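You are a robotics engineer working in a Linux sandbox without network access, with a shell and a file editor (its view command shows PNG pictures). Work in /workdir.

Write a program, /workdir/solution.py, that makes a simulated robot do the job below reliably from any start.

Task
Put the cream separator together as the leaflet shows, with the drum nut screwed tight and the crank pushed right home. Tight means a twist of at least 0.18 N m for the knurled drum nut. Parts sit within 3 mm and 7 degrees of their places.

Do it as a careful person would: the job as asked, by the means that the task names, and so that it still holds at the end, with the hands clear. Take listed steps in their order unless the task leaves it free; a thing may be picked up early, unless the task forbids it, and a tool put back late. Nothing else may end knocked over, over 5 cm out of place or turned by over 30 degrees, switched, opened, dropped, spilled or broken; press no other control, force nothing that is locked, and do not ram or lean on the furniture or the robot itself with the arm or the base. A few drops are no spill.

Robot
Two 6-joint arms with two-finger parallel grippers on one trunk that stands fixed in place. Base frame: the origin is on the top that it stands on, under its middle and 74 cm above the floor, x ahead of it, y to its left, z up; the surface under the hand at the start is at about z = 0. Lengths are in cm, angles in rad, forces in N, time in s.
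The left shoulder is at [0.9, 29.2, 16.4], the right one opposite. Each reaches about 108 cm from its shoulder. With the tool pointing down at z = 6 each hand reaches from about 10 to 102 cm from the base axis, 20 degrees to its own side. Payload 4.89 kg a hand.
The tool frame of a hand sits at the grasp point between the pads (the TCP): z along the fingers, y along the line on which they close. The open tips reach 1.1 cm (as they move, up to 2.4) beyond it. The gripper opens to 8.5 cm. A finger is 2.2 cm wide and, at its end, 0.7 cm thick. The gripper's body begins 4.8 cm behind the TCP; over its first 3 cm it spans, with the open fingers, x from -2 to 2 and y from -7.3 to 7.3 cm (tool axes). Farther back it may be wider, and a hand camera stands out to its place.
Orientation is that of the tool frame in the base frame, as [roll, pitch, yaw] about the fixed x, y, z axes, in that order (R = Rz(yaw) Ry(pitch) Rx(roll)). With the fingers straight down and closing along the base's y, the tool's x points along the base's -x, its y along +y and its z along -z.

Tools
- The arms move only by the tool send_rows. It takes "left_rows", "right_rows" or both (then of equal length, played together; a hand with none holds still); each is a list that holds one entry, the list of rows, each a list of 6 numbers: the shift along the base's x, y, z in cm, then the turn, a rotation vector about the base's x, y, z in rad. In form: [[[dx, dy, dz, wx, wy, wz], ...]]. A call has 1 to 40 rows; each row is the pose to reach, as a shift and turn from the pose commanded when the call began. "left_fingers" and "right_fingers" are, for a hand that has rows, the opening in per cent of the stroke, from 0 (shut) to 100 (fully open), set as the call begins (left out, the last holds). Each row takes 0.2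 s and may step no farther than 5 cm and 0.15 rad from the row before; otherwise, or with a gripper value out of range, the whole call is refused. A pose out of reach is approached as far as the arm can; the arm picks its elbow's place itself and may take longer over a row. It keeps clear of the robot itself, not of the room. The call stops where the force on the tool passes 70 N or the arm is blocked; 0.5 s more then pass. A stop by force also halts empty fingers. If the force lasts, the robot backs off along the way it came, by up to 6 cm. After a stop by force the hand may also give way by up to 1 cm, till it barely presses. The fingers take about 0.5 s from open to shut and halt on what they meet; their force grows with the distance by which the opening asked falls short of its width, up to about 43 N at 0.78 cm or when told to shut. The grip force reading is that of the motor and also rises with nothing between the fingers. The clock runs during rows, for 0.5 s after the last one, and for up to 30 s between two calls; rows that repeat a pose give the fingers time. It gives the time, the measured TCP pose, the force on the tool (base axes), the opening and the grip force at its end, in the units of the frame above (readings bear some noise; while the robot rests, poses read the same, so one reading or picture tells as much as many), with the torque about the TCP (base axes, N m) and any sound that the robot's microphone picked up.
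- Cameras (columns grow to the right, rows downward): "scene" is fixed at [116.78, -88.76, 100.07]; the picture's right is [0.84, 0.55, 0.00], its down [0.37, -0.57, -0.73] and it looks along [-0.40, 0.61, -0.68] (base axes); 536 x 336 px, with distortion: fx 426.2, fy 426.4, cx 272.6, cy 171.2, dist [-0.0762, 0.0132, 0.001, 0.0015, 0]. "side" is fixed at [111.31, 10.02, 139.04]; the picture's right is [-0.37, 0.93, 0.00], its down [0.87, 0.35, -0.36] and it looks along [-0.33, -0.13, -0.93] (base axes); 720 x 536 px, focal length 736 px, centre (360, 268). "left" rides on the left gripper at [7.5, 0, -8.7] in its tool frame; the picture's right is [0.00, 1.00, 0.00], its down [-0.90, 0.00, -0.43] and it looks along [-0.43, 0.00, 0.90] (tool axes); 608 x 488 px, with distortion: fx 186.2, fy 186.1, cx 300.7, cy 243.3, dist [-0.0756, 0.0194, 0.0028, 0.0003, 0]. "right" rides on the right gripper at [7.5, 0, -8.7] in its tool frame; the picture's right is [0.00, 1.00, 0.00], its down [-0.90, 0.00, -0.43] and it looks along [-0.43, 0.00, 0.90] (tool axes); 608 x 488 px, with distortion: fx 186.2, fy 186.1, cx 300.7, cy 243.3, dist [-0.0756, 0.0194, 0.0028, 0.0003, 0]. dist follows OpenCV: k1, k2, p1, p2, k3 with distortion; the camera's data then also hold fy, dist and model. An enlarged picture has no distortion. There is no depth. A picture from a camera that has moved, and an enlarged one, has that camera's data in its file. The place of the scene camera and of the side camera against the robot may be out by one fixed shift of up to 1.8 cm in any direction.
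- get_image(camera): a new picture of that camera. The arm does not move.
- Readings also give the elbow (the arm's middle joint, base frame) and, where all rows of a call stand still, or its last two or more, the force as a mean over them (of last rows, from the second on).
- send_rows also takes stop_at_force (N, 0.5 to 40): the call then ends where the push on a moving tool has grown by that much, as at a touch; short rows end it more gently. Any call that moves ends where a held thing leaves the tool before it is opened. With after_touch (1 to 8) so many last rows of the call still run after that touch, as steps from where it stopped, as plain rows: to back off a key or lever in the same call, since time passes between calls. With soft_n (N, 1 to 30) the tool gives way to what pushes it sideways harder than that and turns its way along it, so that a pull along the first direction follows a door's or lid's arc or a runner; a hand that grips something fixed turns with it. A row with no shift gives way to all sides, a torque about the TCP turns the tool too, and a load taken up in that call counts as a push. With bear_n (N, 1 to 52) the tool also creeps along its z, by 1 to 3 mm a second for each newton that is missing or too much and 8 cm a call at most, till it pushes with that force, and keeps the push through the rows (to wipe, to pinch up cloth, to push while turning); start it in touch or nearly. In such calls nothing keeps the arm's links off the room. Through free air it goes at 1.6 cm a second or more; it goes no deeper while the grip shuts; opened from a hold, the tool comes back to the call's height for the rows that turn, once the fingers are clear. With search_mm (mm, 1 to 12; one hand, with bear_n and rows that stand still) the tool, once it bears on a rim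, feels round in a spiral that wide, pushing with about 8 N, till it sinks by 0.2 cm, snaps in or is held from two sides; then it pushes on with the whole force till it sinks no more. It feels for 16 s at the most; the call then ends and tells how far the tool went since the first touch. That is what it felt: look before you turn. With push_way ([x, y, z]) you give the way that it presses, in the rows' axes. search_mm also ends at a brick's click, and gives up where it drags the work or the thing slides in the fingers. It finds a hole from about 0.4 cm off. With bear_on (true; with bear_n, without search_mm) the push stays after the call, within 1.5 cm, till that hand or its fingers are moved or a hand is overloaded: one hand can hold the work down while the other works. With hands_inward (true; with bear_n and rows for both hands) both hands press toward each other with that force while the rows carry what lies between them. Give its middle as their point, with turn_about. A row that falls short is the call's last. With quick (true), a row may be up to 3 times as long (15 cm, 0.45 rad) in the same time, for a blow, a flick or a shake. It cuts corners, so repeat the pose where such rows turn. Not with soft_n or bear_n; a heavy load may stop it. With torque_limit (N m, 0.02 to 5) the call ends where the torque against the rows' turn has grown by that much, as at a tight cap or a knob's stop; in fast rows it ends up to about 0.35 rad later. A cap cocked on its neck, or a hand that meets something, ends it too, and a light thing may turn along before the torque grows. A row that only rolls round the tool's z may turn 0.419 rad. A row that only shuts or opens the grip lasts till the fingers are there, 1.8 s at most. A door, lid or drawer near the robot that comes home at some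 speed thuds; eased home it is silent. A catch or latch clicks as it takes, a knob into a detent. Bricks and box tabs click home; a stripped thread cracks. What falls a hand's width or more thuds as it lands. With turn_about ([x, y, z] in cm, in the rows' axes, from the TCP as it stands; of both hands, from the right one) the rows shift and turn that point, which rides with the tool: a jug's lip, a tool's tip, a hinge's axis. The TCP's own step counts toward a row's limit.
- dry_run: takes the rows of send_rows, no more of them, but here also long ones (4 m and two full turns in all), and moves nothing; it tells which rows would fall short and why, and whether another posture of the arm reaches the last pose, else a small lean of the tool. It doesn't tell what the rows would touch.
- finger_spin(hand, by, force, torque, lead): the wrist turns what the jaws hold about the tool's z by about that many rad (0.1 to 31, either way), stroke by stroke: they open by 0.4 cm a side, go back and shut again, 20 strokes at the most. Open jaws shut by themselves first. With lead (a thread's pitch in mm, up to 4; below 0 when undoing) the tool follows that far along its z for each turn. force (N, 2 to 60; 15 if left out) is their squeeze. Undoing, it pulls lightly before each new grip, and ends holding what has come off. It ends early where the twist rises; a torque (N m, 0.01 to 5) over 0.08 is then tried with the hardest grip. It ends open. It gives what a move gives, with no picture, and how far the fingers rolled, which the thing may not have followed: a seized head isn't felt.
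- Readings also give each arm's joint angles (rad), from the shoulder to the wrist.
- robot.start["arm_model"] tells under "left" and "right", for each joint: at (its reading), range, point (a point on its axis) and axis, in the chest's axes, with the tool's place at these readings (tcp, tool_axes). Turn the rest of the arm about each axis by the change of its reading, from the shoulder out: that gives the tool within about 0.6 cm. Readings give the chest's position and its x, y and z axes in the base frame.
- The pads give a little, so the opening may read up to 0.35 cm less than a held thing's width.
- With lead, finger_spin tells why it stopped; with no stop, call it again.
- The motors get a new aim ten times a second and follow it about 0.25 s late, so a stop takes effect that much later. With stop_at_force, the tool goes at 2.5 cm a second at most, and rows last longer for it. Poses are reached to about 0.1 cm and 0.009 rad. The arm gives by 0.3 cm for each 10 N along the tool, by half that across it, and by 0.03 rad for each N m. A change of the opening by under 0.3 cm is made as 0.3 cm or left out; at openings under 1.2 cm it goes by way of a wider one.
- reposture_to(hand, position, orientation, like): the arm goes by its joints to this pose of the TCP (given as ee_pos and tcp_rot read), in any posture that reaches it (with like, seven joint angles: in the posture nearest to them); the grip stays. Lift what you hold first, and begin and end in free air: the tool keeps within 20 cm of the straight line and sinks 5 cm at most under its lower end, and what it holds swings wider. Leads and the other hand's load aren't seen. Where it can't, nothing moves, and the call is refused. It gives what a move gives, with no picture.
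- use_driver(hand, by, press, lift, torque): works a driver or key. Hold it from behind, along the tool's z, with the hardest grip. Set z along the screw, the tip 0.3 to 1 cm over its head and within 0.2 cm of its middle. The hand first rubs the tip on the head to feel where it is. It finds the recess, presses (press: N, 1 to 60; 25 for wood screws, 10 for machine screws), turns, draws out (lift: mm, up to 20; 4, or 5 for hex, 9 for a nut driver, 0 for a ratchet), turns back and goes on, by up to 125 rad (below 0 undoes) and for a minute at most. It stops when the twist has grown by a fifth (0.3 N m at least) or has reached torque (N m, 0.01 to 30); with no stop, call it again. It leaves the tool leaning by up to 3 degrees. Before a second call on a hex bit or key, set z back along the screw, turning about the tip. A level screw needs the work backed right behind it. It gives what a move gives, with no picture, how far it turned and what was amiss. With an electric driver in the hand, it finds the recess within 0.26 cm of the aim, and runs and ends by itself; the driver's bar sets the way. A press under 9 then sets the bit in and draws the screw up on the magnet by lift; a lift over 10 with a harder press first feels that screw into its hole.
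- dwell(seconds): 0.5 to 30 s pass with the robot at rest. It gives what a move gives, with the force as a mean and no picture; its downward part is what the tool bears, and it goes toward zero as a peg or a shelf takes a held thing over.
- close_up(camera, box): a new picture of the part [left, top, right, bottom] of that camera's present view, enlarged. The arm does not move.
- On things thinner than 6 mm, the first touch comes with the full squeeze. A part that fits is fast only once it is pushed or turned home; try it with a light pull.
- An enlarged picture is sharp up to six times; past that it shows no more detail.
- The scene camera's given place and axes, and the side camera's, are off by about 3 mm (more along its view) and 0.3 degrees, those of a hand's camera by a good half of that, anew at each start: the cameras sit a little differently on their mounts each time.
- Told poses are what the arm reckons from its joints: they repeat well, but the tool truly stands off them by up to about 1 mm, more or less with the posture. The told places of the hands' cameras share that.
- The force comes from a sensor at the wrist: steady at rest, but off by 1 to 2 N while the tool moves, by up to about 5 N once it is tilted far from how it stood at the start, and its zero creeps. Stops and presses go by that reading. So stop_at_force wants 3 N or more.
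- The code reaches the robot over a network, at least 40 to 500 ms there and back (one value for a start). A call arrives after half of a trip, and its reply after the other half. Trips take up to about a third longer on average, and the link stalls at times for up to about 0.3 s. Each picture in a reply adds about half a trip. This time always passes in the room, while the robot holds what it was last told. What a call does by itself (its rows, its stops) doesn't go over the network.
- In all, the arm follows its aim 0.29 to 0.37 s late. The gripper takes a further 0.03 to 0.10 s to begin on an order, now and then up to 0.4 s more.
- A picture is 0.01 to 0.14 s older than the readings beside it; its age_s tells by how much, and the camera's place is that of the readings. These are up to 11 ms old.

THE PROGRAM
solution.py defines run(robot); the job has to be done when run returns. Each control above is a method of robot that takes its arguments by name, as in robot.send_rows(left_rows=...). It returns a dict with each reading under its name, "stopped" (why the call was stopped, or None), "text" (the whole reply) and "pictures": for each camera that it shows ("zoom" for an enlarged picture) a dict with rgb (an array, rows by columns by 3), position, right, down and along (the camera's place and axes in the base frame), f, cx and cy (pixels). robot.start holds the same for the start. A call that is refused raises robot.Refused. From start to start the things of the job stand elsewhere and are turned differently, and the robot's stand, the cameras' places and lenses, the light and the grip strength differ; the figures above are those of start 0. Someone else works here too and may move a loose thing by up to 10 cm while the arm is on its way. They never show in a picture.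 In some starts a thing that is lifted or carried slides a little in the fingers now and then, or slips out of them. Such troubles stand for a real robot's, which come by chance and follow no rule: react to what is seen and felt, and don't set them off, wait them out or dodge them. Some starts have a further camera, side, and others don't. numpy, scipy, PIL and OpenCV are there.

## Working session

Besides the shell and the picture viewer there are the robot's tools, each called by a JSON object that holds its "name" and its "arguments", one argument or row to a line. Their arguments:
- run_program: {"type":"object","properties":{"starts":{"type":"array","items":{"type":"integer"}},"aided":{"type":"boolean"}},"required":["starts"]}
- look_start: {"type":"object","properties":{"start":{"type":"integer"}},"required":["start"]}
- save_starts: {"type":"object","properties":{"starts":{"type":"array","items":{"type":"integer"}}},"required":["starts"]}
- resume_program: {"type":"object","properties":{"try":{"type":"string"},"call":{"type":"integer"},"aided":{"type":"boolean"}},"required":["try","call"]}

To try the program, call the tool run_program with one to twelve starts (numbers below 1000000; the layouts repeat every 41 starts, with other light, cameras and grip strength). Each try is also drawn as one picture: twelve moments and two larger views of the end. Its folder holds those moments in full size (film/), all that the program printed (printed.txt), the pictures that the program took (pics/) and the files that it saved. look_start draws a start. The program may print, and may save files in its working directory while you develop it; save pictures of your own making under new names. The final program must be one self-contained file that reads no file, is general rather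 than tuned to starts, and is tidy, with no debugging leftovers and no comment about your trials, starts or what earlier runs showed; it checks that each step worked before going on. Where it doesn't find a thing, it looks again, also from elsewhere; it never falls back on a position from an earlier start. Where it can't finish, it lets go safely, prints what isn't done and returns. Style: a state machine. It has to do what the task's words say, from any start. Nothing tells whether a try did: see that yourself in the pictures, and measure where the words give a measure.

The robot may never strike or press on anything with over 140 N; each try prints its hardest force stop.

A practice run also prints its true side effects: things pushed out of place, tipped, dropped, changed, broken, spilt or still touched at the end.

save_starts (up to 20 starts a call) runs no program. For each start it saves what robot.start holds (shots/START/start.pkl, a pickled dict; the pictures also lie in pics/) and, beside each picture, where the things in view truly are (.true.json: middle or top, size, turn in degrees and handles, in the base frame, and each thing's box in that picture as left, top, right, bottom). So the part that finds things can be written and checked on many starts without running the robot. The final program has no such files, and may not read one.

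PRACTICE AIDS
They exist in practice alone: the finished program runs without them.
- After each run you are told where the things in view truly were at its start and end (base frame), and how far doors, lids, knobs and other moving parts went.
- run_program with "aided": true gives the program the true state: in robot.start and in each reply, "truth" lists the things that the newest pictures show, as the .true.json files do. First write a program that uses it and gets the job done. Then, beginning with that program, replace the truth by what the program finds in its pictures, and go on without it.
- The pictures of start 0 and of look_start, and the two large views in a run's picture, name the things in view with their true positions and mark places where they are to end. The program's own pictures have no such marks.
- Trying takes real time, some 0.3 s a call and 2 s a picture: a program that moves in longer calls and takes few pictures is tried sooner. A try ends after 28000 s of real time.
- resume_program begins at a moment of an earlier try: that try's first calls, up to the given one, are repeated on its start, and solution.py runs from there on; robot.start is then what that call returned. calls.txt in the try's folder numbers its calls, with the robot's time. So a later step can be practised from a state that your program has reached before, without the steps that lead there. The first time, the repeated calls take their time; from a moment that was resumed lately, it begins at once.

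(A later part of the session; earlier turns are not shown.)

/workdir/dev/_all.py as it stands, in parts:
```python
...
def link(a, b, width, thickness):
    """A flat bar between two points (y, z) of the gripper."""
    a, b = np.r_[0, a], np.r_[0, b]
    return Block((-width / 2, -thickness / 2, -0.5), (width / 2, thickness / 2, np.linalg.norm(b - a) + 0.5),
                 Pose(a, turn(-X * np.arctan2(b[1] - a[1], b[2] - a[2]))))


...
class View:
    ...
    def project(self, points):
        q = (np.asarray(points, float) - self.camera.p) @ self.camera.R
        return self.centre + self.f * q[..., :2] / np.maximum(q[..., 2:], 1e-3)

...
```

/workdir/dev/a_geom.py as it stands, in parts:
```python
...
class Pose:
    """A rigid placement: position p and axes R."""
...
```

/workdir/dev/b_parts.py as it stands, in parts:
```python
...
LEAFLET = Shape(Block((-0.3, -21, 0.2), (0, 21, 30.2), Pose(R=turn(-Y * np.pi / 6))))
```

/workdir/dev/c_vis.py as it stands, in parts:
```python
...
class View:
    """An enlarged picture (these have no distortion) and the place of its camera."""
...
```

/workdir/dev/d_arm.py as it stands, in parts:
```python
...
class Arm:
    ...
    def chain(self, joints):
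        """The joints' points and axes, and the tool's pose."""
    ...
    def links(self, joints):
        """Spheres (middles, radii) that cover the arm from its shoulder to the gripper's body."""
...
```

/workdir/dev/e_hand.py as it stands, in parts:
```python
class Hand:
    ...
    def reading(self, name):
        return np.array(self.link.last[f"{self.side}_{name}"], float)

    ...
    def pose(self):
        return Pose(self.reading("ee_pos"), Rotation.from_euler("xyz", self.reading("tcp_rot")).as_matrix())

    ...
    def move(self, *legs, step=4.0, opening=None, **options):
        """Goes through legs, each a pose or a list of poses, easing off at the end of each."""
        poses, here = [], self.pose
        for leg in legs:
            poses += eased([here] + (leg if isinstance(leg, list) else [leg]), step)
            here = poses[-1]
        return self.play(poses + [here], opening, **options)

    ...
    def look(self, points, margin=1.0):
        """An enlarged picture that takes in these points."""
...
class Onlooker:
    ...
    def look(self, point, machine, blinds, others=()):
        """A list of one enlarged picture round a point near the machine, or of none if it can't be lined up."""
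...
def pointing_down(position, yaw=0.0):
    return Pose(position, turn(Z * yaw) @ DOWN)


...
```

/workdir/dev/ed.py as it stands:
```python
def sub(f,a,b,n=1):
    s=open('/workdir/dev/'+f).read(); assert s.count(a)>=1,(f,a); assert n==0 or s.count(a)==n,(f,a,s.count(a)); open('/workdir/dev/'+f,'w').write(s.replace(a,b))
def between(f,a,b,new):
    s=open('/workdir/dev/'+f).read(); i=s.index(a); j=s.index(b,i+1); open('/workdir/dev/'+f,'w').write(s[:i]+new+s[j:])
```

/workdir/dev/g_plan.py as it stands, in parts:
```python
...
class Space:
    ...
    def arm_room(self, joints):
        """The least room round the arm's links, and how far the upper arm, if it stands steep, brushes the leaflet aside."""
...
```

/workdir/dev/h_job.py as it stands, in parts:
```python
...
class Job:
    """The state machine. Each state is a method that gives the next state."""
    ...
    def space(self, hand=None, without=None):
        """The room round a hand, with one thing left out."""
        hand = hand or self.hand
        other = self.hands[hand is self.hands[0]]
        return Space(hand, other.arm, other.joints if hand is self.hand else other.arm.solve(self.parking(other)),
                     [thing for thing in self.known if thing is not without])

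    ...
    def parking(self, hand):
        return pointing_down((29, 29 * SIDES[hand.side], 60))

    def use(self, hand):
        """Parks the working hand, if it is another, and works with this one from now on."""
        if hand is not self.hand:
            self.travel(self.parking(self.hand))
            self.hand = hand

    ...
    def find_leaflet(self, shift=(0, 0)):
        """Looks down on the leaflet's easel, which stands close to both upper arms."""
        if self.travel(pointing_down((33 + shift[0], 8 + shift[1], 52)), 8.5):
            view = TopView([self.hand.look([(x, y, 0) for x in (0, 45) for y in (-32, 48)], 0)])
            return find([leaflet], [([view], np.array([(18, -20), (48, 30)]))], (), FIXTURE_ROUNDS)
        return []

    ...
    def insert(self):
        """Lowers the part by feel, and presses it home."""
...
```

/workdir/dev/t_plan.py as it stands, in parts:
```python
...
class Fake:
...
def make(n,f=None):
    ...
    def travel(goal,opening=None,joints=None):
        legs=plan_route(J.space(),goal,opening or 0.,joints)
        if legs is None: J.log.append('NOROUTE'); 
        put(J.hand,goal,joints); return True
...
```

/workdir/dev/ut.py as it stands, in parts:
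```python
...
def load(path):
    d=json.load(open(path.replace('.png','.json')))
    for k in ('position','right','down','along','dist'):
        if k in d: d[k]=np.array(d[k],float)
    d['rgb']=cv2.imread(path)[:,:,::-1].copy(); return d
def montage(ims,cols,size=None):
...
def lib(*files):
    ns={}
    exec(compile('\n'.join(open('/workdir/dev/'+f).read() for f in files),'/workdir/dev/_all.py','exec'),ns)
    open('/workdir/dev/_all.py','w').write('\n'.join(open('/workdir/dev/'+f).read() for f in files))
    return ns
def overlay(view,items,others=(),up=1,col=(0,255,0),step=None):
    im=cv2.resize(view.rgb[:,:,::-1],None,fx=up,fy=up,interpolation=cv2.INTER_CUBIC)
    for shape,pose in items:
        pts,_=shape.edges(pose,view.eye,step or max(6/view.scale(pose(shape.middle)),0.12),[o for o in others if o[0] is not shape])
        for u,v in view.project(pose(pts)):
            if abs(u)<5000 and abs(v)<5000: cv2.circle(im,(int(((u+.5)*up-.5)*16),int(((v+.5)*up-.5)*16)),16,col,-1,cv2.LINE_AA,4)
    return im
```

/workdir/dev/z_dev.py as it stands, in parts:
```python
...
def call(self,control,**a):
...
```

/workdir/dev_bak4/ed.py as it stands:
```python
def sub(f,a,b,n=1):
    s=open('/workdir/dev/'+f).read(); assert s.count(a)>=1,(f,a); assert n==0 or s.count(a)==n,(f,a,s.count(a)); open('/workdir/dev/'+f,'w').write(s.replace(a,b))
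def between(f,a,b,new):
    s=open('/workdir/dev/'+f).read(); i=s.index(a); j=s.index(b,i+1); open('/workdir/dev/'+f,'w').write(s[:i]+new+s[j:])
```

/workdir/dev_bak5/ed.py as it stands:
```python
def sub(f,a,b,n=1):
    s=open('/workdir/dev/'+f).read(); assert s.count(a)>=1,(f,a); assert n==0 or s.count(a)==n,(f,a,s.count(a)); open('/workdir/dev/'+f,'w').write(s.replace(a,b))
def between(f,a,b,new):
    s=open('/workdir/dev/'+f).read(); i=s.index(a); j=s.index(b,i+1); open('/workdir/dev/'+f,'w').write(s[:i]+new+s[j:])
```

```bash
cd /workdir/dev; cat > t_w9.py <<'E'
from t_plan import *
J=make(9,'/workdir/runs/039_start9/found.pkl')
h=J.hands[1]; sp=J.space(h)
np.set_printoptions(precision=1,suppress=True,linewidth=150)
j=np.array([0.7, 1.1, 0.9, 2.1, 2.5, -1.6])
print(h.arm.points, h.arm.axes, h.arm.home)
print(h.arm.chain(j)[2].p, h.arm.chain(j)[0])
m,r=h.arm.links(j)
for a,b,p,s in zip(m,r,sp.paper.query(m)[0],sp.solid.query(m)[0]): print(a,b,'paper %.1f solid %.1f'%(p-b,s-b))
E
python3 t_w9.py; grep -E "^(245|249|250|251) " /workdir/runs/039_start9/calls.txt | cut -c1-200; sed -n 1,3p /workdir/runs/039_start9/calls.txt
```

```text
[[ 6.  42.  16.4]
 [-1.  30.1 16.4]
 [11.6 37.9 58.3]
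 [45.2 18.1 54.3]
 [38.8  7.2 54.3]
 [47.4  2.1 44.3]] [[ 0.   0.  -1. ]
 [ 0.5  0.9  0. ]
 [ 0.5  0.9  0. ]
 [-0.5 -0.9  0. ]
 [ 0.9 -0.5  0. ]
 [-0.   0.   1. ]] [0.5 0.2 1.5 1.7 1.6 0.5]
[74.8 -8.1  6. ] [[  6.   42.   16.4]
 [ -2.9  31.5  16.4]
 [ 34.5  17.1  35.7]
 [ 61.8  -5.9  19.4]
 [ 53.6 -15.6  19.4]
 [ 66.8 -16.3  14.4]]
[ 6.  42.  16.4] 6.0 paper 30.1 solid 9.9
[ 4.5 40.3 16.4] 6.0 paper 29.3 solid 11.4
[ 3.1 38.6 16.4] 6.0 paper 28.7 solid 13.1
[ 1.6 36.8 16.4] 6.0 paper 28.2 solid 14.9
[ 0.2 35.1 16.4] 6.0 paper 27.9 solid 16.8
[-1.3 33.4 16.4] 6.0 paper 27.7 solid 18.7
[-2.7 31.7 16.4] 6.0 paper 27.6 solid 20.7
[-4.2 29.9 16.4] 6.0 paper 27.8 solid 22.7
[-2.9 31.5 16.4] 5.0 paper 28.7 solid 21.9
[-0.8 30.7 17.5] 5.0 paper 26.3 solid 21.0
[ 1.3 29.9 18.5] 5.0 paper 24.0 solid 20.3
[ 3.3 29.1 19.6] 5.0 paper 21.8 solid 19.8
[ 5.4 28.3 20.7] 5.0 paper 19.6 solid 19.6
[ 7.5 27.5 21.8] 5.0 paper 17.4 solid 19.6
[ 9.6 26.7 22.8] 5.0 paper 15.3 solid 19.9
[11.7 25.9 23.9] 5.0 paper 13.3 solid 20.4
[13.7 25.1 25. ] 5.0 paper 11.4 solid 21.1
[15.8 24.3 26. ] 5.0 paper 9.7 solid 22.1
[17.9 23.5 27.1] 5.0 paper 8.2 solid 22.5
[20.  22.7 28.2] 5.0 paper 7.1 solid 22.2
[22.  21.9 29.3] 5.0 paper 6.3 solid 22.2
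[24.1 21.1 30.3] 5.0 paper 6.1 solid 22.4
[26.2 20.3 31.4] 5.0 paper 6.4 solid 22.7
[28.3 19.5 32.5] 5.0 paper 7.2 solid 23.2
[30.4 18.7 33.5] 5.0 paper 8.4 solid 23.9
[32.4 17.9 34.6] 5.0 paper 10.0 solid 24.6
[34.5 17.1 35.7] 5.0 paper 11.7 solid 25.6
[33.9 16.3 35.7] 5.5 paper 10.5 solid 25.4
[35.4 18.2 35.7] 5.5 paper 12.3 solid 24.6
[37.  20.  35.7] 5.5 paper 14.2 solid 23.9
[38.5 21.9 35.7] 5.5 paper 16.2 solid 23.4
[40.1 23.7 35.7] 5.5 paper 18.3 solid 23.0
[41.7 25.6 35.7] 5.5 paper 20.5 solid 22.8
[43.  27.1 35.7] 4.2 paper 23.6 solid 24.1
[44.1 25.2 34.7] 4.2 paper 22.9 solid 23.2
[45.2 23.2 33.8] 4.2 paper 22.4 solid 22.6
[46.3 21.3 32.8] 4.2 paper 22.0 solid 22.1
[47.4 19.3 31.8] 4.2 paper 21.8 solid 21.9
[48.5 17.4 30.9] 4.2 paper 21.7 solid 21.9
[49.6 15.5 29.9] 4.2 paper 21.8 solid 21.2
[50.7 13.5 29. ] 4.2 paper 22.0 solid 20.6
[51.8 11.6 28. ] 4.2 paper 22.4 solid 19.2
[52.9  9.6 27. ] 4.2 paper 22.9 solid 17.5
[54.   7.7 26.1] 4.2 paper 23.4 solid 16.0
[55.1  5.8 25.1] 4.2 paper 23.9 solid 14.7
[56.2  3.8 24.2] 4.2 paper 24.4 solid 13.3
[57.4  1.9 23.2] 4.2 paper 24.9 solid 11.5
[58.5 -0.1 22.2] 4.2 paper 25.4 solid 9.9
[59.6 -2.  21.3] 4.2 paper 26.0 solid 8.4
[60.7 -3.9 20.3] 4.2 paper 26.5 solid 7.3
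[61.8 -5.9 19.4] 4.2 paper 27.0 solid 6.6
[63.1 -4.4 19.4] 4.5 paper 27.8 solid 5.4
[61.5 -6.2 19.4] 4.5 paper 26.4 solid 6.5
[59.9 -8.1 19.4] 4.5 paper 25.1 solid 7.9
[ 58.3 -10.   19.4] 4.5 paper 23.8 solid 9.6
[ 56.8 -11.9  19.4] 4.5 paper 22.4 solid 11.4
[ 55.2 -13.7  19.4] 4.5 paper 21.1 solid 11.4
[ 53.6 -15.6  19.4] 4.5 paper 19.8 solid 10.2
[ 53.6 -15.6  19.4] 4.5 paper 19.8 solid 10.2
[ 55.1 -16.9  19.6] 4.5 paper 21.2 solid 11.0
[ 56.6 -18.2  19.8] 4.5 paper 22.7 solid 11.8
[ 58.2 -19.4  20. ] 4.5 paper 24.1 solid 11.7
[ 59.7 -20.7  20.2] 4.5 paper 25.6 solid 11.9
[ 61.2 -22.   20.4] 4.5 paper 27.0 solid 12.2
[ 60.1 -23.2  21.6] 4.4 paper 26.7 solid 13.7
[ 61.4 -21.8  20.1] 4.4 paper 27.2 solid 12.0
[ 62.8 -20.4  18.7] 4.4 paper 27.6 solid 10.5
[ 64.1 -19.   17.3] 4.4 paper 28.0 solid 9.1
[ 65.5 -17.7  15.8] 4.4 paper 28.5 solid 8.0
[ 66.8 -16.3  14.4] 4.4 paper 29.0 solid 7.1
245 643.0 s send_rows
249 660.3 s send_rows
250 663.3 s send_rows
251 667.1 s send_rows
1 3.4 s send_rows
2 6.0 s send_rows
3 6.1 s close_up
```

```bash
cd /workdir/dev; ls /workdir/runs/039_start9/ /workdir/runs/039_start9/film | grep -v -E "^o[0-9]|^loc"; cd /workdir/runs/039_start9/film; python3 /workdir/dev/ut.py /tmp/a.png 2 1.2 00_0s.png 04_*.png 05_*.png 06_*.png
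```

```text
/workdir/runs/039_start9/:
calls.txt
film
film.png
found.pkl
log.txt
pics
printed.txt
solution.py

/workdir/runs/039_start9/film:
00_0s.png
01_62s.png
02_136s.png
03_227s.png
04_402s.png
05_560s.png
06_902s.png
07_1239s.png
08_1557s.png
09_1918s.png
10_2276s.png
11_2760s.png
```

View /tmp/a.png

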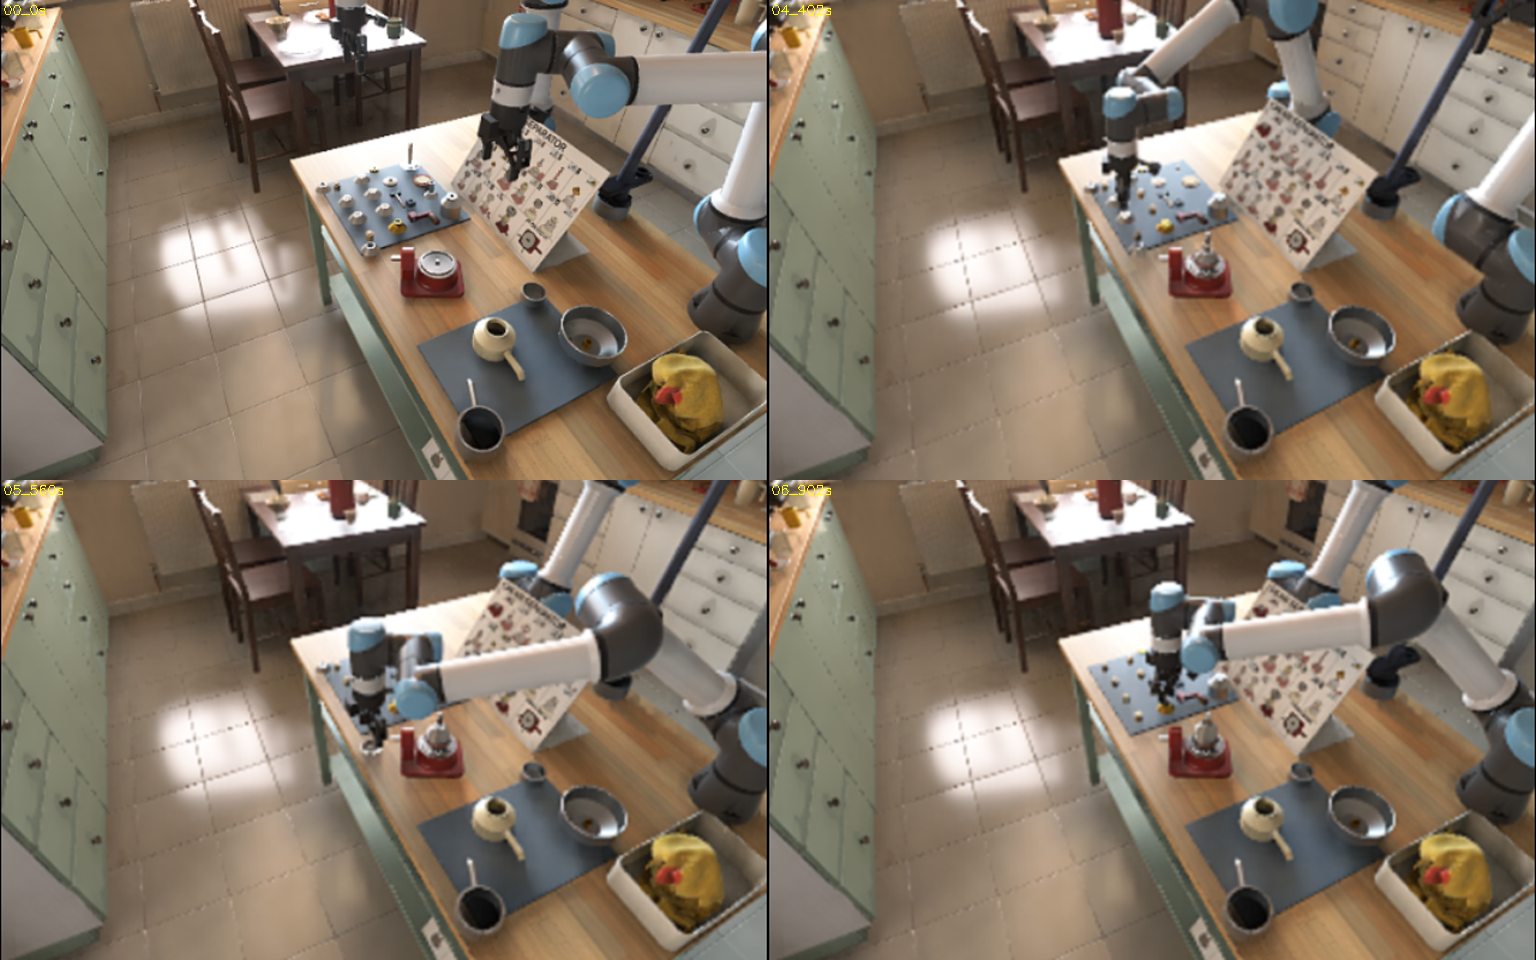

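```bash
cd /workdir/dev; cat mk.sh; cat > y_touch.py <<'E'


def run(robot):
    J = Job(robot); right, left = J.hands
    J.use(left); J.fixtures = J.find_leaflet()
    L = J.fixtures[0]; print('leaflet', np.round(L.pose.p, 1))
    J.travel(J.parking(left))
    def go(h, j, n=None):
        j0 = h.joints; n = int(np.abs(j - j0).max() / 0.08) + 2
        return h.move([h.arm.chain(x)[2] for x in np.linspace(j0, j, n)[1:]], step=3)
    def gap(h):
        m, r = h.arm.links(h.joints); d = J.space(h).paper.query(m)[0] - r; i = d.argmin()
        return 'gap %.1f at %s r%.1f j%s elbow %s/%s' % (d[i], np.round(m[i], 1), r[i], np.round(h.joints, 2), h.reading('elbow'), np.round(h.arm.chain(h.joints)[0][2], 1))
    J.hand = right; right.move(pointing_down((30, -8, 62))); J.hand = left
    for j0 in (0.6, 0.75, 0.9):
        cfg = lambda j1: np.array([j0, j1, 0.5, 2.4 - (1.1 - j1), 1.57, 0.3])
        go(left, cfg(0.6))
        for j1 in np.arange(0.8, 1.45, 0.025):
            go(left, cfg(j1))
            if 'leant' in J.link.last['text'] or left.pose.p[2] < 12:
                break
        print(j0, gap(left), np.round(left.pose.p), [l for l in J.link.last['text'].split('\n') if 'leant' in l])
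        right.look(L.pose(np.array([[-15, 5, 26], [-15, 35, 26], [0, 21, 20], [-25, 21, 26]])))
        J.link.call('get_image', camera='scene')
        go(left, cfg(0.6))
E
./mk.sh y_touch.py; python3 - <<'E'
import sys; sys.path.insert(0,'/workdir/dev')
from t_plan import *
J=make(9,'/workdir/runs/039_start9/found.pkl'); h=J.hands[1]
for j1 in (0.6,0.8,1.1,1.3):
  for j3 in (2.4,):
    P=h.arm.chain(np.array([0.75,j1,0.5,j3-(1.1-j1),1.57,0.3]))[2]; print(j1,np.round(P.p),np.round(P.axis,2))
E
```

```text
#!/bin/bash
# ./mk.sh [extra dev files]; no extras = the final program
cd /workdir/dev; cat a_geom.py b_parts.py b_table.py c_vis.py f_find.py d_arm.py e_hand.py g_plan.py h_job.py "$@" > /workdir/solution.py
python3 -m pyflakes /workdir/solution.py 2>/dev/null | head; python3 -c "import ast;ast.parse(open('/workdir/solution.py').read())"
0.6 [ 58. -25.  60.] [ 0.52 -0.49 -0.7 ]
0.8 [ 65. -31.  47.] [ 0.52 -0.49 -0.7 ]
1.1 [ 71. -37.  25.] [ 0.52 -0.49 -0.7 ]
1.3 [ 73. -38.   9.] [ 0.52 -0.49 -0.7 ]
```

```bash
cd /workdir/dev; python3 - <<'E'
from ed import *
sub('y_touch.py','J.hand = right; right.move(pointing_down((30, -8, 62))); J.hand = left','right.move(pointing_down((24, -24, 56)))')
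sub('y_touch.py',"        J.link.call('get_image', camera='scene')\n","        v=J.onlooker.whole; m=v.project(L.pose(np.array([-15,21,26]))); J.link.call('close_up', camera='scene', box=[int(m[0]-67),int(m[1]-42),int(m[0]+67),int(m[1]+42)])\n")
E
./mk.sh y_touch.py
```

```text
(no output)
```

{"name": "run_program", "arguments": {
  "starts": [9],
  "aided": true
}}

```text
start 9: the program ran to its end; ended at 94 s after 58 calls; force stops 0; side effects: none; picture: runs/040_start9/film.png
truly, at the start (base frame, cm): separator stand middle [62.6, 0.8, 5.2], turned -26.0 degrees; drum bottom middle [44.4, -43.6, 5.7], turned 90.0 degrees; drum seal middle [44.4, -35.2, 1.9], turned 90.0 degrees; milk distributor middle [45.0, -28.4, 3.1], turned -91.0 degrees; cone disc middle [73.4, -45.7, 1.6], turned -41.0 degrees; cone disc middle [69.6, -35.2, 2.5], turned 90.0 degrees; cone disc middle [69.6, -26.8, 2.5], turned 90.0 degrees; cone disc middle [71.1, -14.5, 1.6], turned 166.0 degrees; cone disc middle [61.2, -43.6, 2.5], turned 90.0 degrees; cone disc middle [61.2, -35.2, 2.5], turned 90.0 degrees; cone disc middle [61.2, -26.8, 2.5], turned 90.0 degrees; brass cone middle [61.2, -18.4, 2.8], turned 90.0 degrees; drum hood middle [44.4, -18.4, 4.0], turned 90.0 degrees; milk float middle [53.4, -39.3, 1.8], turned 43.0 degrees; milk stopper middle [55.1, -29.7, 1.4], turned -3.0 degrees; separator crank middle [52.9, -18.5, 1.8], turned 90.0 degrees
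truly, at the end (base frame, cm): separator stand middle [62.6, 0.8, 5.2], turned -26.0 degrees; drum bottom middle [44.4, -43.6, 5.7], turned 90.0 degrees; drum seal middle [44.4, -35.2, 1.9], turned 90.0 degrees; milk distributor middle [45.0, -28.4, 3.1], turned -91.0 degrees; cone disc middle [73.4, -45.7, 1.6], turned -41.0 degrees; cone disc middle [69.6, -35.2, 2.5], turned 90.0 degrees; cone disc middle [69.6, -26.8, 2.5], turned 90.0 degrees; cone disc middle [71.1, -14.5, 1.6], turned 166.0 degrees; cone disc middle [61.2, -43.6, 2.5], turned 90.0 degrees; cone disc middle [61.2, -35.2, 2.5], turned 90.0 degrees; cone disc middle [61.2, -26.8, 2.5], turned 90.0 degrees; brass cone middle [61.2, -18.4, 2.8], turned 90.0 degrees; drum hood middle [44.4, -18.4, 4.0], turned 90.0 degrees; milk float middle [53.4, -39.3, 1.8], turned 43.0 degrees; milk stopper middle [55.1, -29.7, 1.4], turned -3.0 degrees; separator crank middle [52.9, -18.5, 1.8], turned 90.0 degrees
leaflet [ 36.9 -10.2   0. ]
0.6 gap 7.7 at [24.2 23.4 28.7] r5.0 j[0.6  1.12 0.51 2.44 1.58 0.3 ] elbow [37.1  19.79 34.91]/[37.1 19.8 34.9] [ 82. -27.  23.] ['the left upper arm leant on something, up to 18 N']
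0.75 gap 5.1 at [23.  20.1 30.3] r5.0 j[0.75 1.1  0.5  2.4  1.58 0.3 ] elbow [33.2  15.6  35.61]/[33.2 15.6 35.6] [ 71. -37.  25.] ['the left upper arm leant on something, up to 16 N']
0.9 gap 2.3 at [21.7 16.4 30.7] r5.0 j[0.9  1.12 0.5  2.43 1.57 0.3 ] elbow [29.3 11.6 34.8]/[29.3 11.6 34.8] [ 59. -46.  23.] ['the left upper arm leant on something, up to 9 N']
```

```bash
cd /workdir/runs/040_start9; ls pics film; python3 /workdir/dev/ut.py /tmp/a.png 3 1.0 $(ls pics/*zoom*.png | tail -6)
```

```text
film:
00_0s.png
01_6s.png
02_18s.png
03_23s.png
04_34s.png
05_43s.png
06_54s.png
07_59s.png
08_74s.png
09_79s.png
10_90s.png
11_94s.png

pics:
000_left.json
000_left.png
000_right.json
000_right.png
000_scene.json
000_scene.png
000_side.json
000_side.png
004_zoom.json
004_zoom.png
027_zoom.json
027_zoom.png
028_zoom.json
028_zoom.png
048_zoom.json
048_zoom.png
049_zoom.json
049_zoom.png
071_zoom.json
071_zoom.png
072_zoom.json
072_zoom.png
```

View /tmp/a.png

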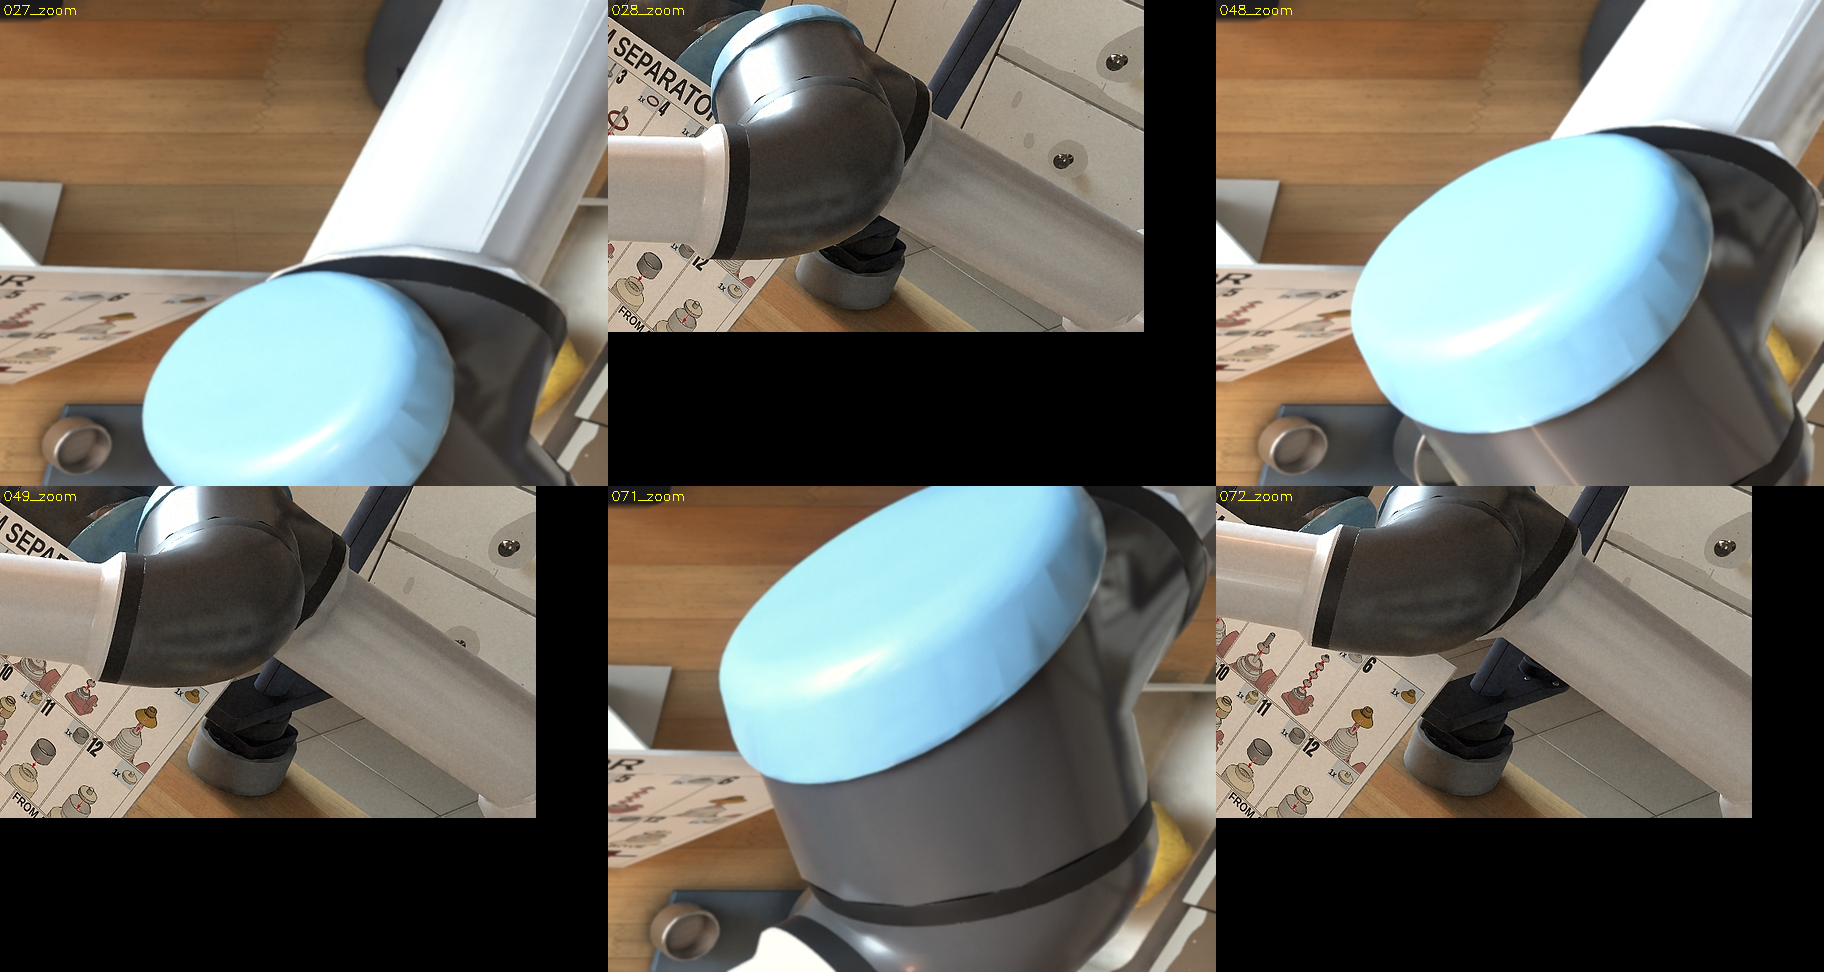

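```bash
cd /workdir/dev; cat /workdir/runs/03[6-9]_start*/log.txt 2>/dev/null | grep -E "plan (left|right)" | grep -o -E "(left|right) cost.*j \[[^]]*\]" | awk -F'j \\[' '{split($2,a,", "); if (a[2]>=0.9) print}' | sort | uniq | head -20
cat > y_touch.py <<'E'


def run(robot):
    J = Job(robot); right, left = J.hands
    J.use(left); J.fixtures = J.find_leaflet()
    L = J.fixtures[0]; print('leaflet', np.round(L.pose.p, 1))
    J.travel(J.parking(left)); J.hand = right; J.travel(J.parking(right))
    def go(h, j, n=None):
        j0 = h.joints; n = int(np.abs(j - j0).max() / 0.08) + 2
        return h.move([h.arm.chain(x)[2] for x in np.linspace(j0, j, n)[1:]], step=3)
    def gap(h):
        m, r = h.arm.links(h.joints); d = J.space(h).paper.query(m)[0] - r; i = d.argmin()
        return 'gap %.1f at %s r%.1f j%s' % (d[i], np.round(m[i], 1), r[i], np.round(h.joints, 2))
    for h, j0s in ((left, (0.3, 0.0, -0.4)), (right, (0.4, 0.1))):
        home = h.joints; J.hand = h
        for j0 in j0s:
            cfg = lambda j1: np.array([j0, j1, 0.5, 2.4 - (1.1 - j1), home[4], 0.3])
            go(h, cfg(0.6))
            for j1 in np.arange(0.7, 1.45, 0.03):
                go(h, cfg(j1))
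                if 'leant' in J.link.last['text'] or h.pose.p[2] < 12 or J.space(h).arm_room(h.joints)[0] < -6:
                    break
            print(h.side, j0, gap(h), np.round(h.pose.p), [l for l in J.link.last['text'].split('\n') if 'leant' in l])
            go(h, cfg(0.6))
        go(h, home)
E
./mk.sh y_touch.py
```

```text
left cost 0.34 lean 0 [36.98, -32.39, 4.71] j [1.0, 0.9, 1.1, 1.9, 1.6, 1.0]
left cost 0.45 lean 0 [24.59, -36.83, 9.22] j [1.2, 0.9, 1.0, 1.8, 1.6, 0.4]
left cost 0.63 lean 0 [61.07, -18.11, 5.59] j [0.7, 0.9, 1.0, 1.9, 1.6, -0.4]
left cost 0.73 lean 1 [61.21, -18.07, 5.31] j [0.7, 0.9, 1.0, 1.9, 1.6, -0.9]
left cost 0.91 lean 0 [36.9, -32.32, 4.72] j [1.0, 0.9, 1.1, 1.9, 1.6, -0.6]
left cost 0.94 lean 0 [24.44, -36.76, 9.15] j [1.2, 0.9, 1.0, 1.9, 1.6, 0.7]
left cost 1.02 lean 65 [72.17, -1.95, 5.63] j [0.1, 1.0, 1.0, 1.4, 0.5, 0.9]
left cost 1.28 lean 0 [71.03, -14.49, 4.13] j [0.6, 1.1, 0.7, 1.8, 1.6, -1.0]
left cost 1.60 lean 1 [52.74, -25.23, 4.44] j [0.8, 0.9, 1.0, 1.9, 1.6, -1.6]
left cost 1.81 lean 0 [52.77, -25.3, 4.4] j [0.8, 0.9, 1.0, 1.9, 1.6, -1.6]
left cost 10.28 lean 55 [72.09, 1.41, 5.6] j [0.1, 0.9, 1.3, 1.8, 0.6, 1.2]
left cost 10.50 lean 55 [71.84, 1.27, 5.77] j [0.1, 0.9, 1.3, 1.9, 0.6, 1.3]
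left cost 10.50 lean 55 [71.86, 1.3, 5.76] j [0.1, 0.9, 1.3, 1.8, 0.6, -1.9]
left cost 10.63 lean 55 [71.84, 1.27, 5.77] j [0.1, 0.9, 1.3, 1.9, 0.7, -1.9]
left cost 11.72 lean 55 [71.86, 1.3, 5.76] j [0.1, 0.9, 1.3, 1.8, 0.6, -1.9]
left cost 11.83 lean 27 [33.35, -33.32, 3.18] j [1.2, 1.0, 0.8, 1.7, 2.0, -1.2]
left cost 11.93 lean 28 [33.38, -33.28, 3.08] j [1.2, 1.0, 0.8, 1.7, 2.0, -1.2]
left cost 11.93 lean 55 [71.88, 1.31, 5.76] j [0.1, 0.9, 1.3, 1.8, 0.6, -1.9]
left cost 11.95 lean 55 [71.84, 1.23, 5.75] j [0.1, 0.9, 1.3, 1.8, 0.6, 1.2]
left cost 12.12 lean 55 [71.85, 1.33, 5.68] j [0.1, 0.9, 1.3, 1.8, 0.7, 1.2]
```

{"name": "run_program", "arguments": {
  "starts": [9,5],
  "aided": true
}}

```text
start 9: the program ran to its end; ended at 180 s after 92 calls; force stops 0; side effects: none; picture: runs/041_start9/film.png
truly, at the start (base frame, cm): separator stand middle [62.6, 0.8, 5.2], turned -26.0 degrees; drum bottom middle [44.4, -43.6, 5.7], turned 90.0 degrees; drum seal middle [44.4, -35.2, 1.9], turned 90.0 degrees; milk distributor middle [45.0, -28.4, 3.1], turned -91.0 degrees; cone disc middle [73.4, -45.7, 1.6], turned -41.0 degrees; cone disc middle [69.6, -35.2, 2.5], turned 90.0 degrees; cone disc middle [69.6, -26.8, 2.5], turned 90.0 degrees; cone disc middle [71.1, -14.5, 1.6], turned 166.0 degrees; cone disc middle [61.2, -43.6, 2.5], turned 90.0 degrees; cone disc middle [61.2, -35.2, 2.5], turned 90.0 degrees; cone disc middle [61.2, -26.8, 2.5], turned 90.0 degrees; brass cone middle [61.2, -18.4, 2.8], turned 90.0 degrees; drum hood middle [44.4, -18.4, 4.0], turned 90.0 degrees; milk float middle [53.4, -39.3, 1.8], turned 43.0 degrees; milk stopper middle [55.1, -29.7, 1.4], turned -3.0 degrees; separator crank middle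 [52.9, -18.5, 1.8], turned 90.0 degrees
truly, at the end (base frame, cm): separator stand middle [62.6, 0.8, 5.2], turned -26.0 degrees; drum bottom middle [44.4, -43.6, 5.7], turned 90.0 degrees; drum seal middle [44.4, -35.2, 1.9], turned 90.0 degrees; milk distributor middle [45.0, -28.4, 3.1], turned -91.0 degrees; cone disc middle [73.4, -45.7, 1.6], turned -41.0 degrees; cone disc middle [69.6, -35.2, 2.5], turned 90.0 degrees; cone disc middle [69.6, -26.8, 2.5], turned 90.0 degrees; cone disc middle [71.1, -14.5, 1.6], turned 166.0 degrees; cone disc middle [61.2, -43.6, 2.5], turned 90.0 degrees; cone disc middle [61.2, -35.2, 2.5], turned 90.0 degrees; cone disc middle [61.2, -26.8, 2.5], turned 90.0 degrees; brass cone middle [61.2, -18.4, 2.8], turned 90.0 degrees; drum hood middle [44.4, -18.4, 4.0], turned 90.0 degrees; milk float middle [53.4, -39.3, 1.8], turned 43.0 degrees; milk stopper middle [55.1, -29.7, 1.4], turned -3.0 degrees; separator crank middle [52.9, -18.5, 1.8], turned 90.0 degrees
leaflet [ 36.9 -10.2   0. ]
left 0.3 gap 13.0 at [23.2 29.  22.7] r5.0 j[0.3  1.27 0.5  2.57 1.58 0.3 ] [101.  -1.  12.] []
left 0.0 gap 17.0 at [17.3 31.9 19.9] r5.0 j[-0.    1.27  0.5   2.56  1.56  0.3 ] [109.  29.  12.] []
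left -0.4 gap 15.1 at [12.2 27.5 16.4] r6.0 j[-0.4   1.27  0.5   2.58  1.57  0.3 ] [106.  70.  11.] []
right 0.4 gap -2.0 at [ 19.3 -28.5  28.4] r5.0 j[0.4  0.97 0.5  2.27 1.57 0.3 ] [91.  9. 35.] ['the right upper arm leant on something, up to 15 N']
right 0.1 gap -0.7 at [ 19.  -32.7  29.3] r5.0 j[0.1  0.82 0.5  2.11 1.57 0.3 ] [ 98. -19.  45.] ['the right upper arm leant on something, up to 14 N']

start 5: the program ran to its end; ended at 191 s after 95 calls; force stops 0; side effects: none; picture: runs/041_start5/film.png
truly, at the start (base frame, cm): separator stand middle [49.6, 2.6, 5.2], turned 83.0 degrees; drum bottom middle [27.9, -33.1, 4.9], turned 157.0 degrees; drum seal middle [39.4, -30.2, 1.9], turned 90.0 degrees; milk distributor middle [41.2, -21.9, 3.1], turned 131.0 degrees; cone disc middle [69.4, -40.5, 1.5], turned 8.0 degrees; cone disc middle [64.6, -30.2, 2.5], turned 90.0 degrees; cone disc middle [64.6, -21.8, 2.5], turned 90.0 degrees; cone disc middle [62.9, 3.2, 0.8], turned 41.0 degrees; cone disc middle [56.2, -38.6, 2.5], turned 90.0 degrees; cone disc middle [56.2, -30.2, 2.5], turned 90.0 degrees; cone disc middle [56.2, -21.8, 2.5], turned 90.0 degrees; brass cone middle [56.2, -13.4, 2.8], turned 90.0 degrees; drum hood middle [39.4, -13.4, 4.0], turned 90.0 degrees; milk float middle [47.8, -30.2, 1.8], turned 90.0 degrees; milk stopper middle [68.3, -16.3, 1.3], turned -21.0 degrees; separator crank middle [47.9, -13.5, 1.8], turned 90.0 degrees
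truly, at the end (base frame, cm): separator stand middle [49.6, 2.6, 5.2], turned 83.0 degrees; drum bottom middle [27.9, -33.1, 4.9], turned 157.0 degrees; drum seal middle [39.4, -30.2, 1.9], turned 90.0 degrees; milk distributor middle [41.2, -21.9, 3.1], turned 131.0 degrees; cone disc middle [69.4, -40.5, 1.5], turned 8.0 degrees; cone disc middle [64.6, -30.2, 2.5], turned 90.0 degrees; cone disc middle [64.6, -21.8, 2.5], turned 90.0 degrees; cone disc middle [62.9, 3.2, 0.8], turned 41.0 degrees; cone disc middle [56.2, -38.6, 2.5], turned 90.0 degrees; cone disc middle [56.2, -30.2, 2.5], turned 90.0 degrees; cone disc middle [56.2, -21.8, 2.5], turned 90.0 degrees; brass cone middle [56.2, -13.4, 2.8], turned 90.0 degrees; drum hood middle [39.4, -13.4, 4.0], turned 90.0 degrees; milk float middle [47.8, -30.2, 1.8], turned 90.0 degrees; milk stopper middle [68.3, -16.3, 1.3], turned -21.0 degrees; separator crank middle [47.9, -13.5, 1.8], turned 90.0 degrees
leaflet [32.2 -1.1 -0. ]
left 0.3 gap 4.5 at [16.9 29.5 25. ] r5.0 j[0.3  1.03 0.51 2.34 1.57 0.3 ] [97. -0. 30.] ['the left upper arm leant on something, up to 11 N']
left 0.0 gap 7.2 at [17.3 31.9 19.9] r5.0 j[0.   1.27 0.5  2.58 1.57 0.3 ] [109.  29.  12.] []
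left -0.4 gap 5.7 at [12.2 27.5 16.4] r6.0 j[-0.4   1.27  0.49  2.56  1.58  0.3 ] [106.  70.  12.] []
right 0.4 gap 2.8 at [ 15.9 -29.2  28.9] r5.0 j[0.4  0.85 0.51 2.16 1.56 0.3 ] [88.  7. 43.] ['the right upper arm leant on something, up to 16 N']
right 0.1 gap 4.3 at [ 18.5 -31.3  20.6] r5.0 j[0.1  1.27 0.5  2.56 1.56 0.3 ] [107. -18.  12.] []
```

```bash
cd /workdir/dev; cat > t_leaf.py <<'E'
from ut import *
globals().update(G:=lib('a_geom.py','b_parts.py','b_table.py','c_vis.py','f_find.py'))
import pickle
ims=[]
th=[x for x in pickle.load(open('/workdir/runs/039_start9/found.pkl','rb')) if x[0]=='leaflet'][0]
d='/workdir/runs/040_start9/pics/'
for f in ('000_right','000_left','000_side','027_zoom','072_zoom','000_scene'):
    v=View(load(d+f+'.png')); 
    im=overlay(v,[(LEAFLET,Pose(th[1],th[2]))]); cv2.putText(im,f,(5,25),0,1,(0,255,255),2); ims.append(im)
cv2.imwrite('/tmp/leaf.png',montage(ims,3))
E
python3 t_leaf.py
```

```text
(no output)
```

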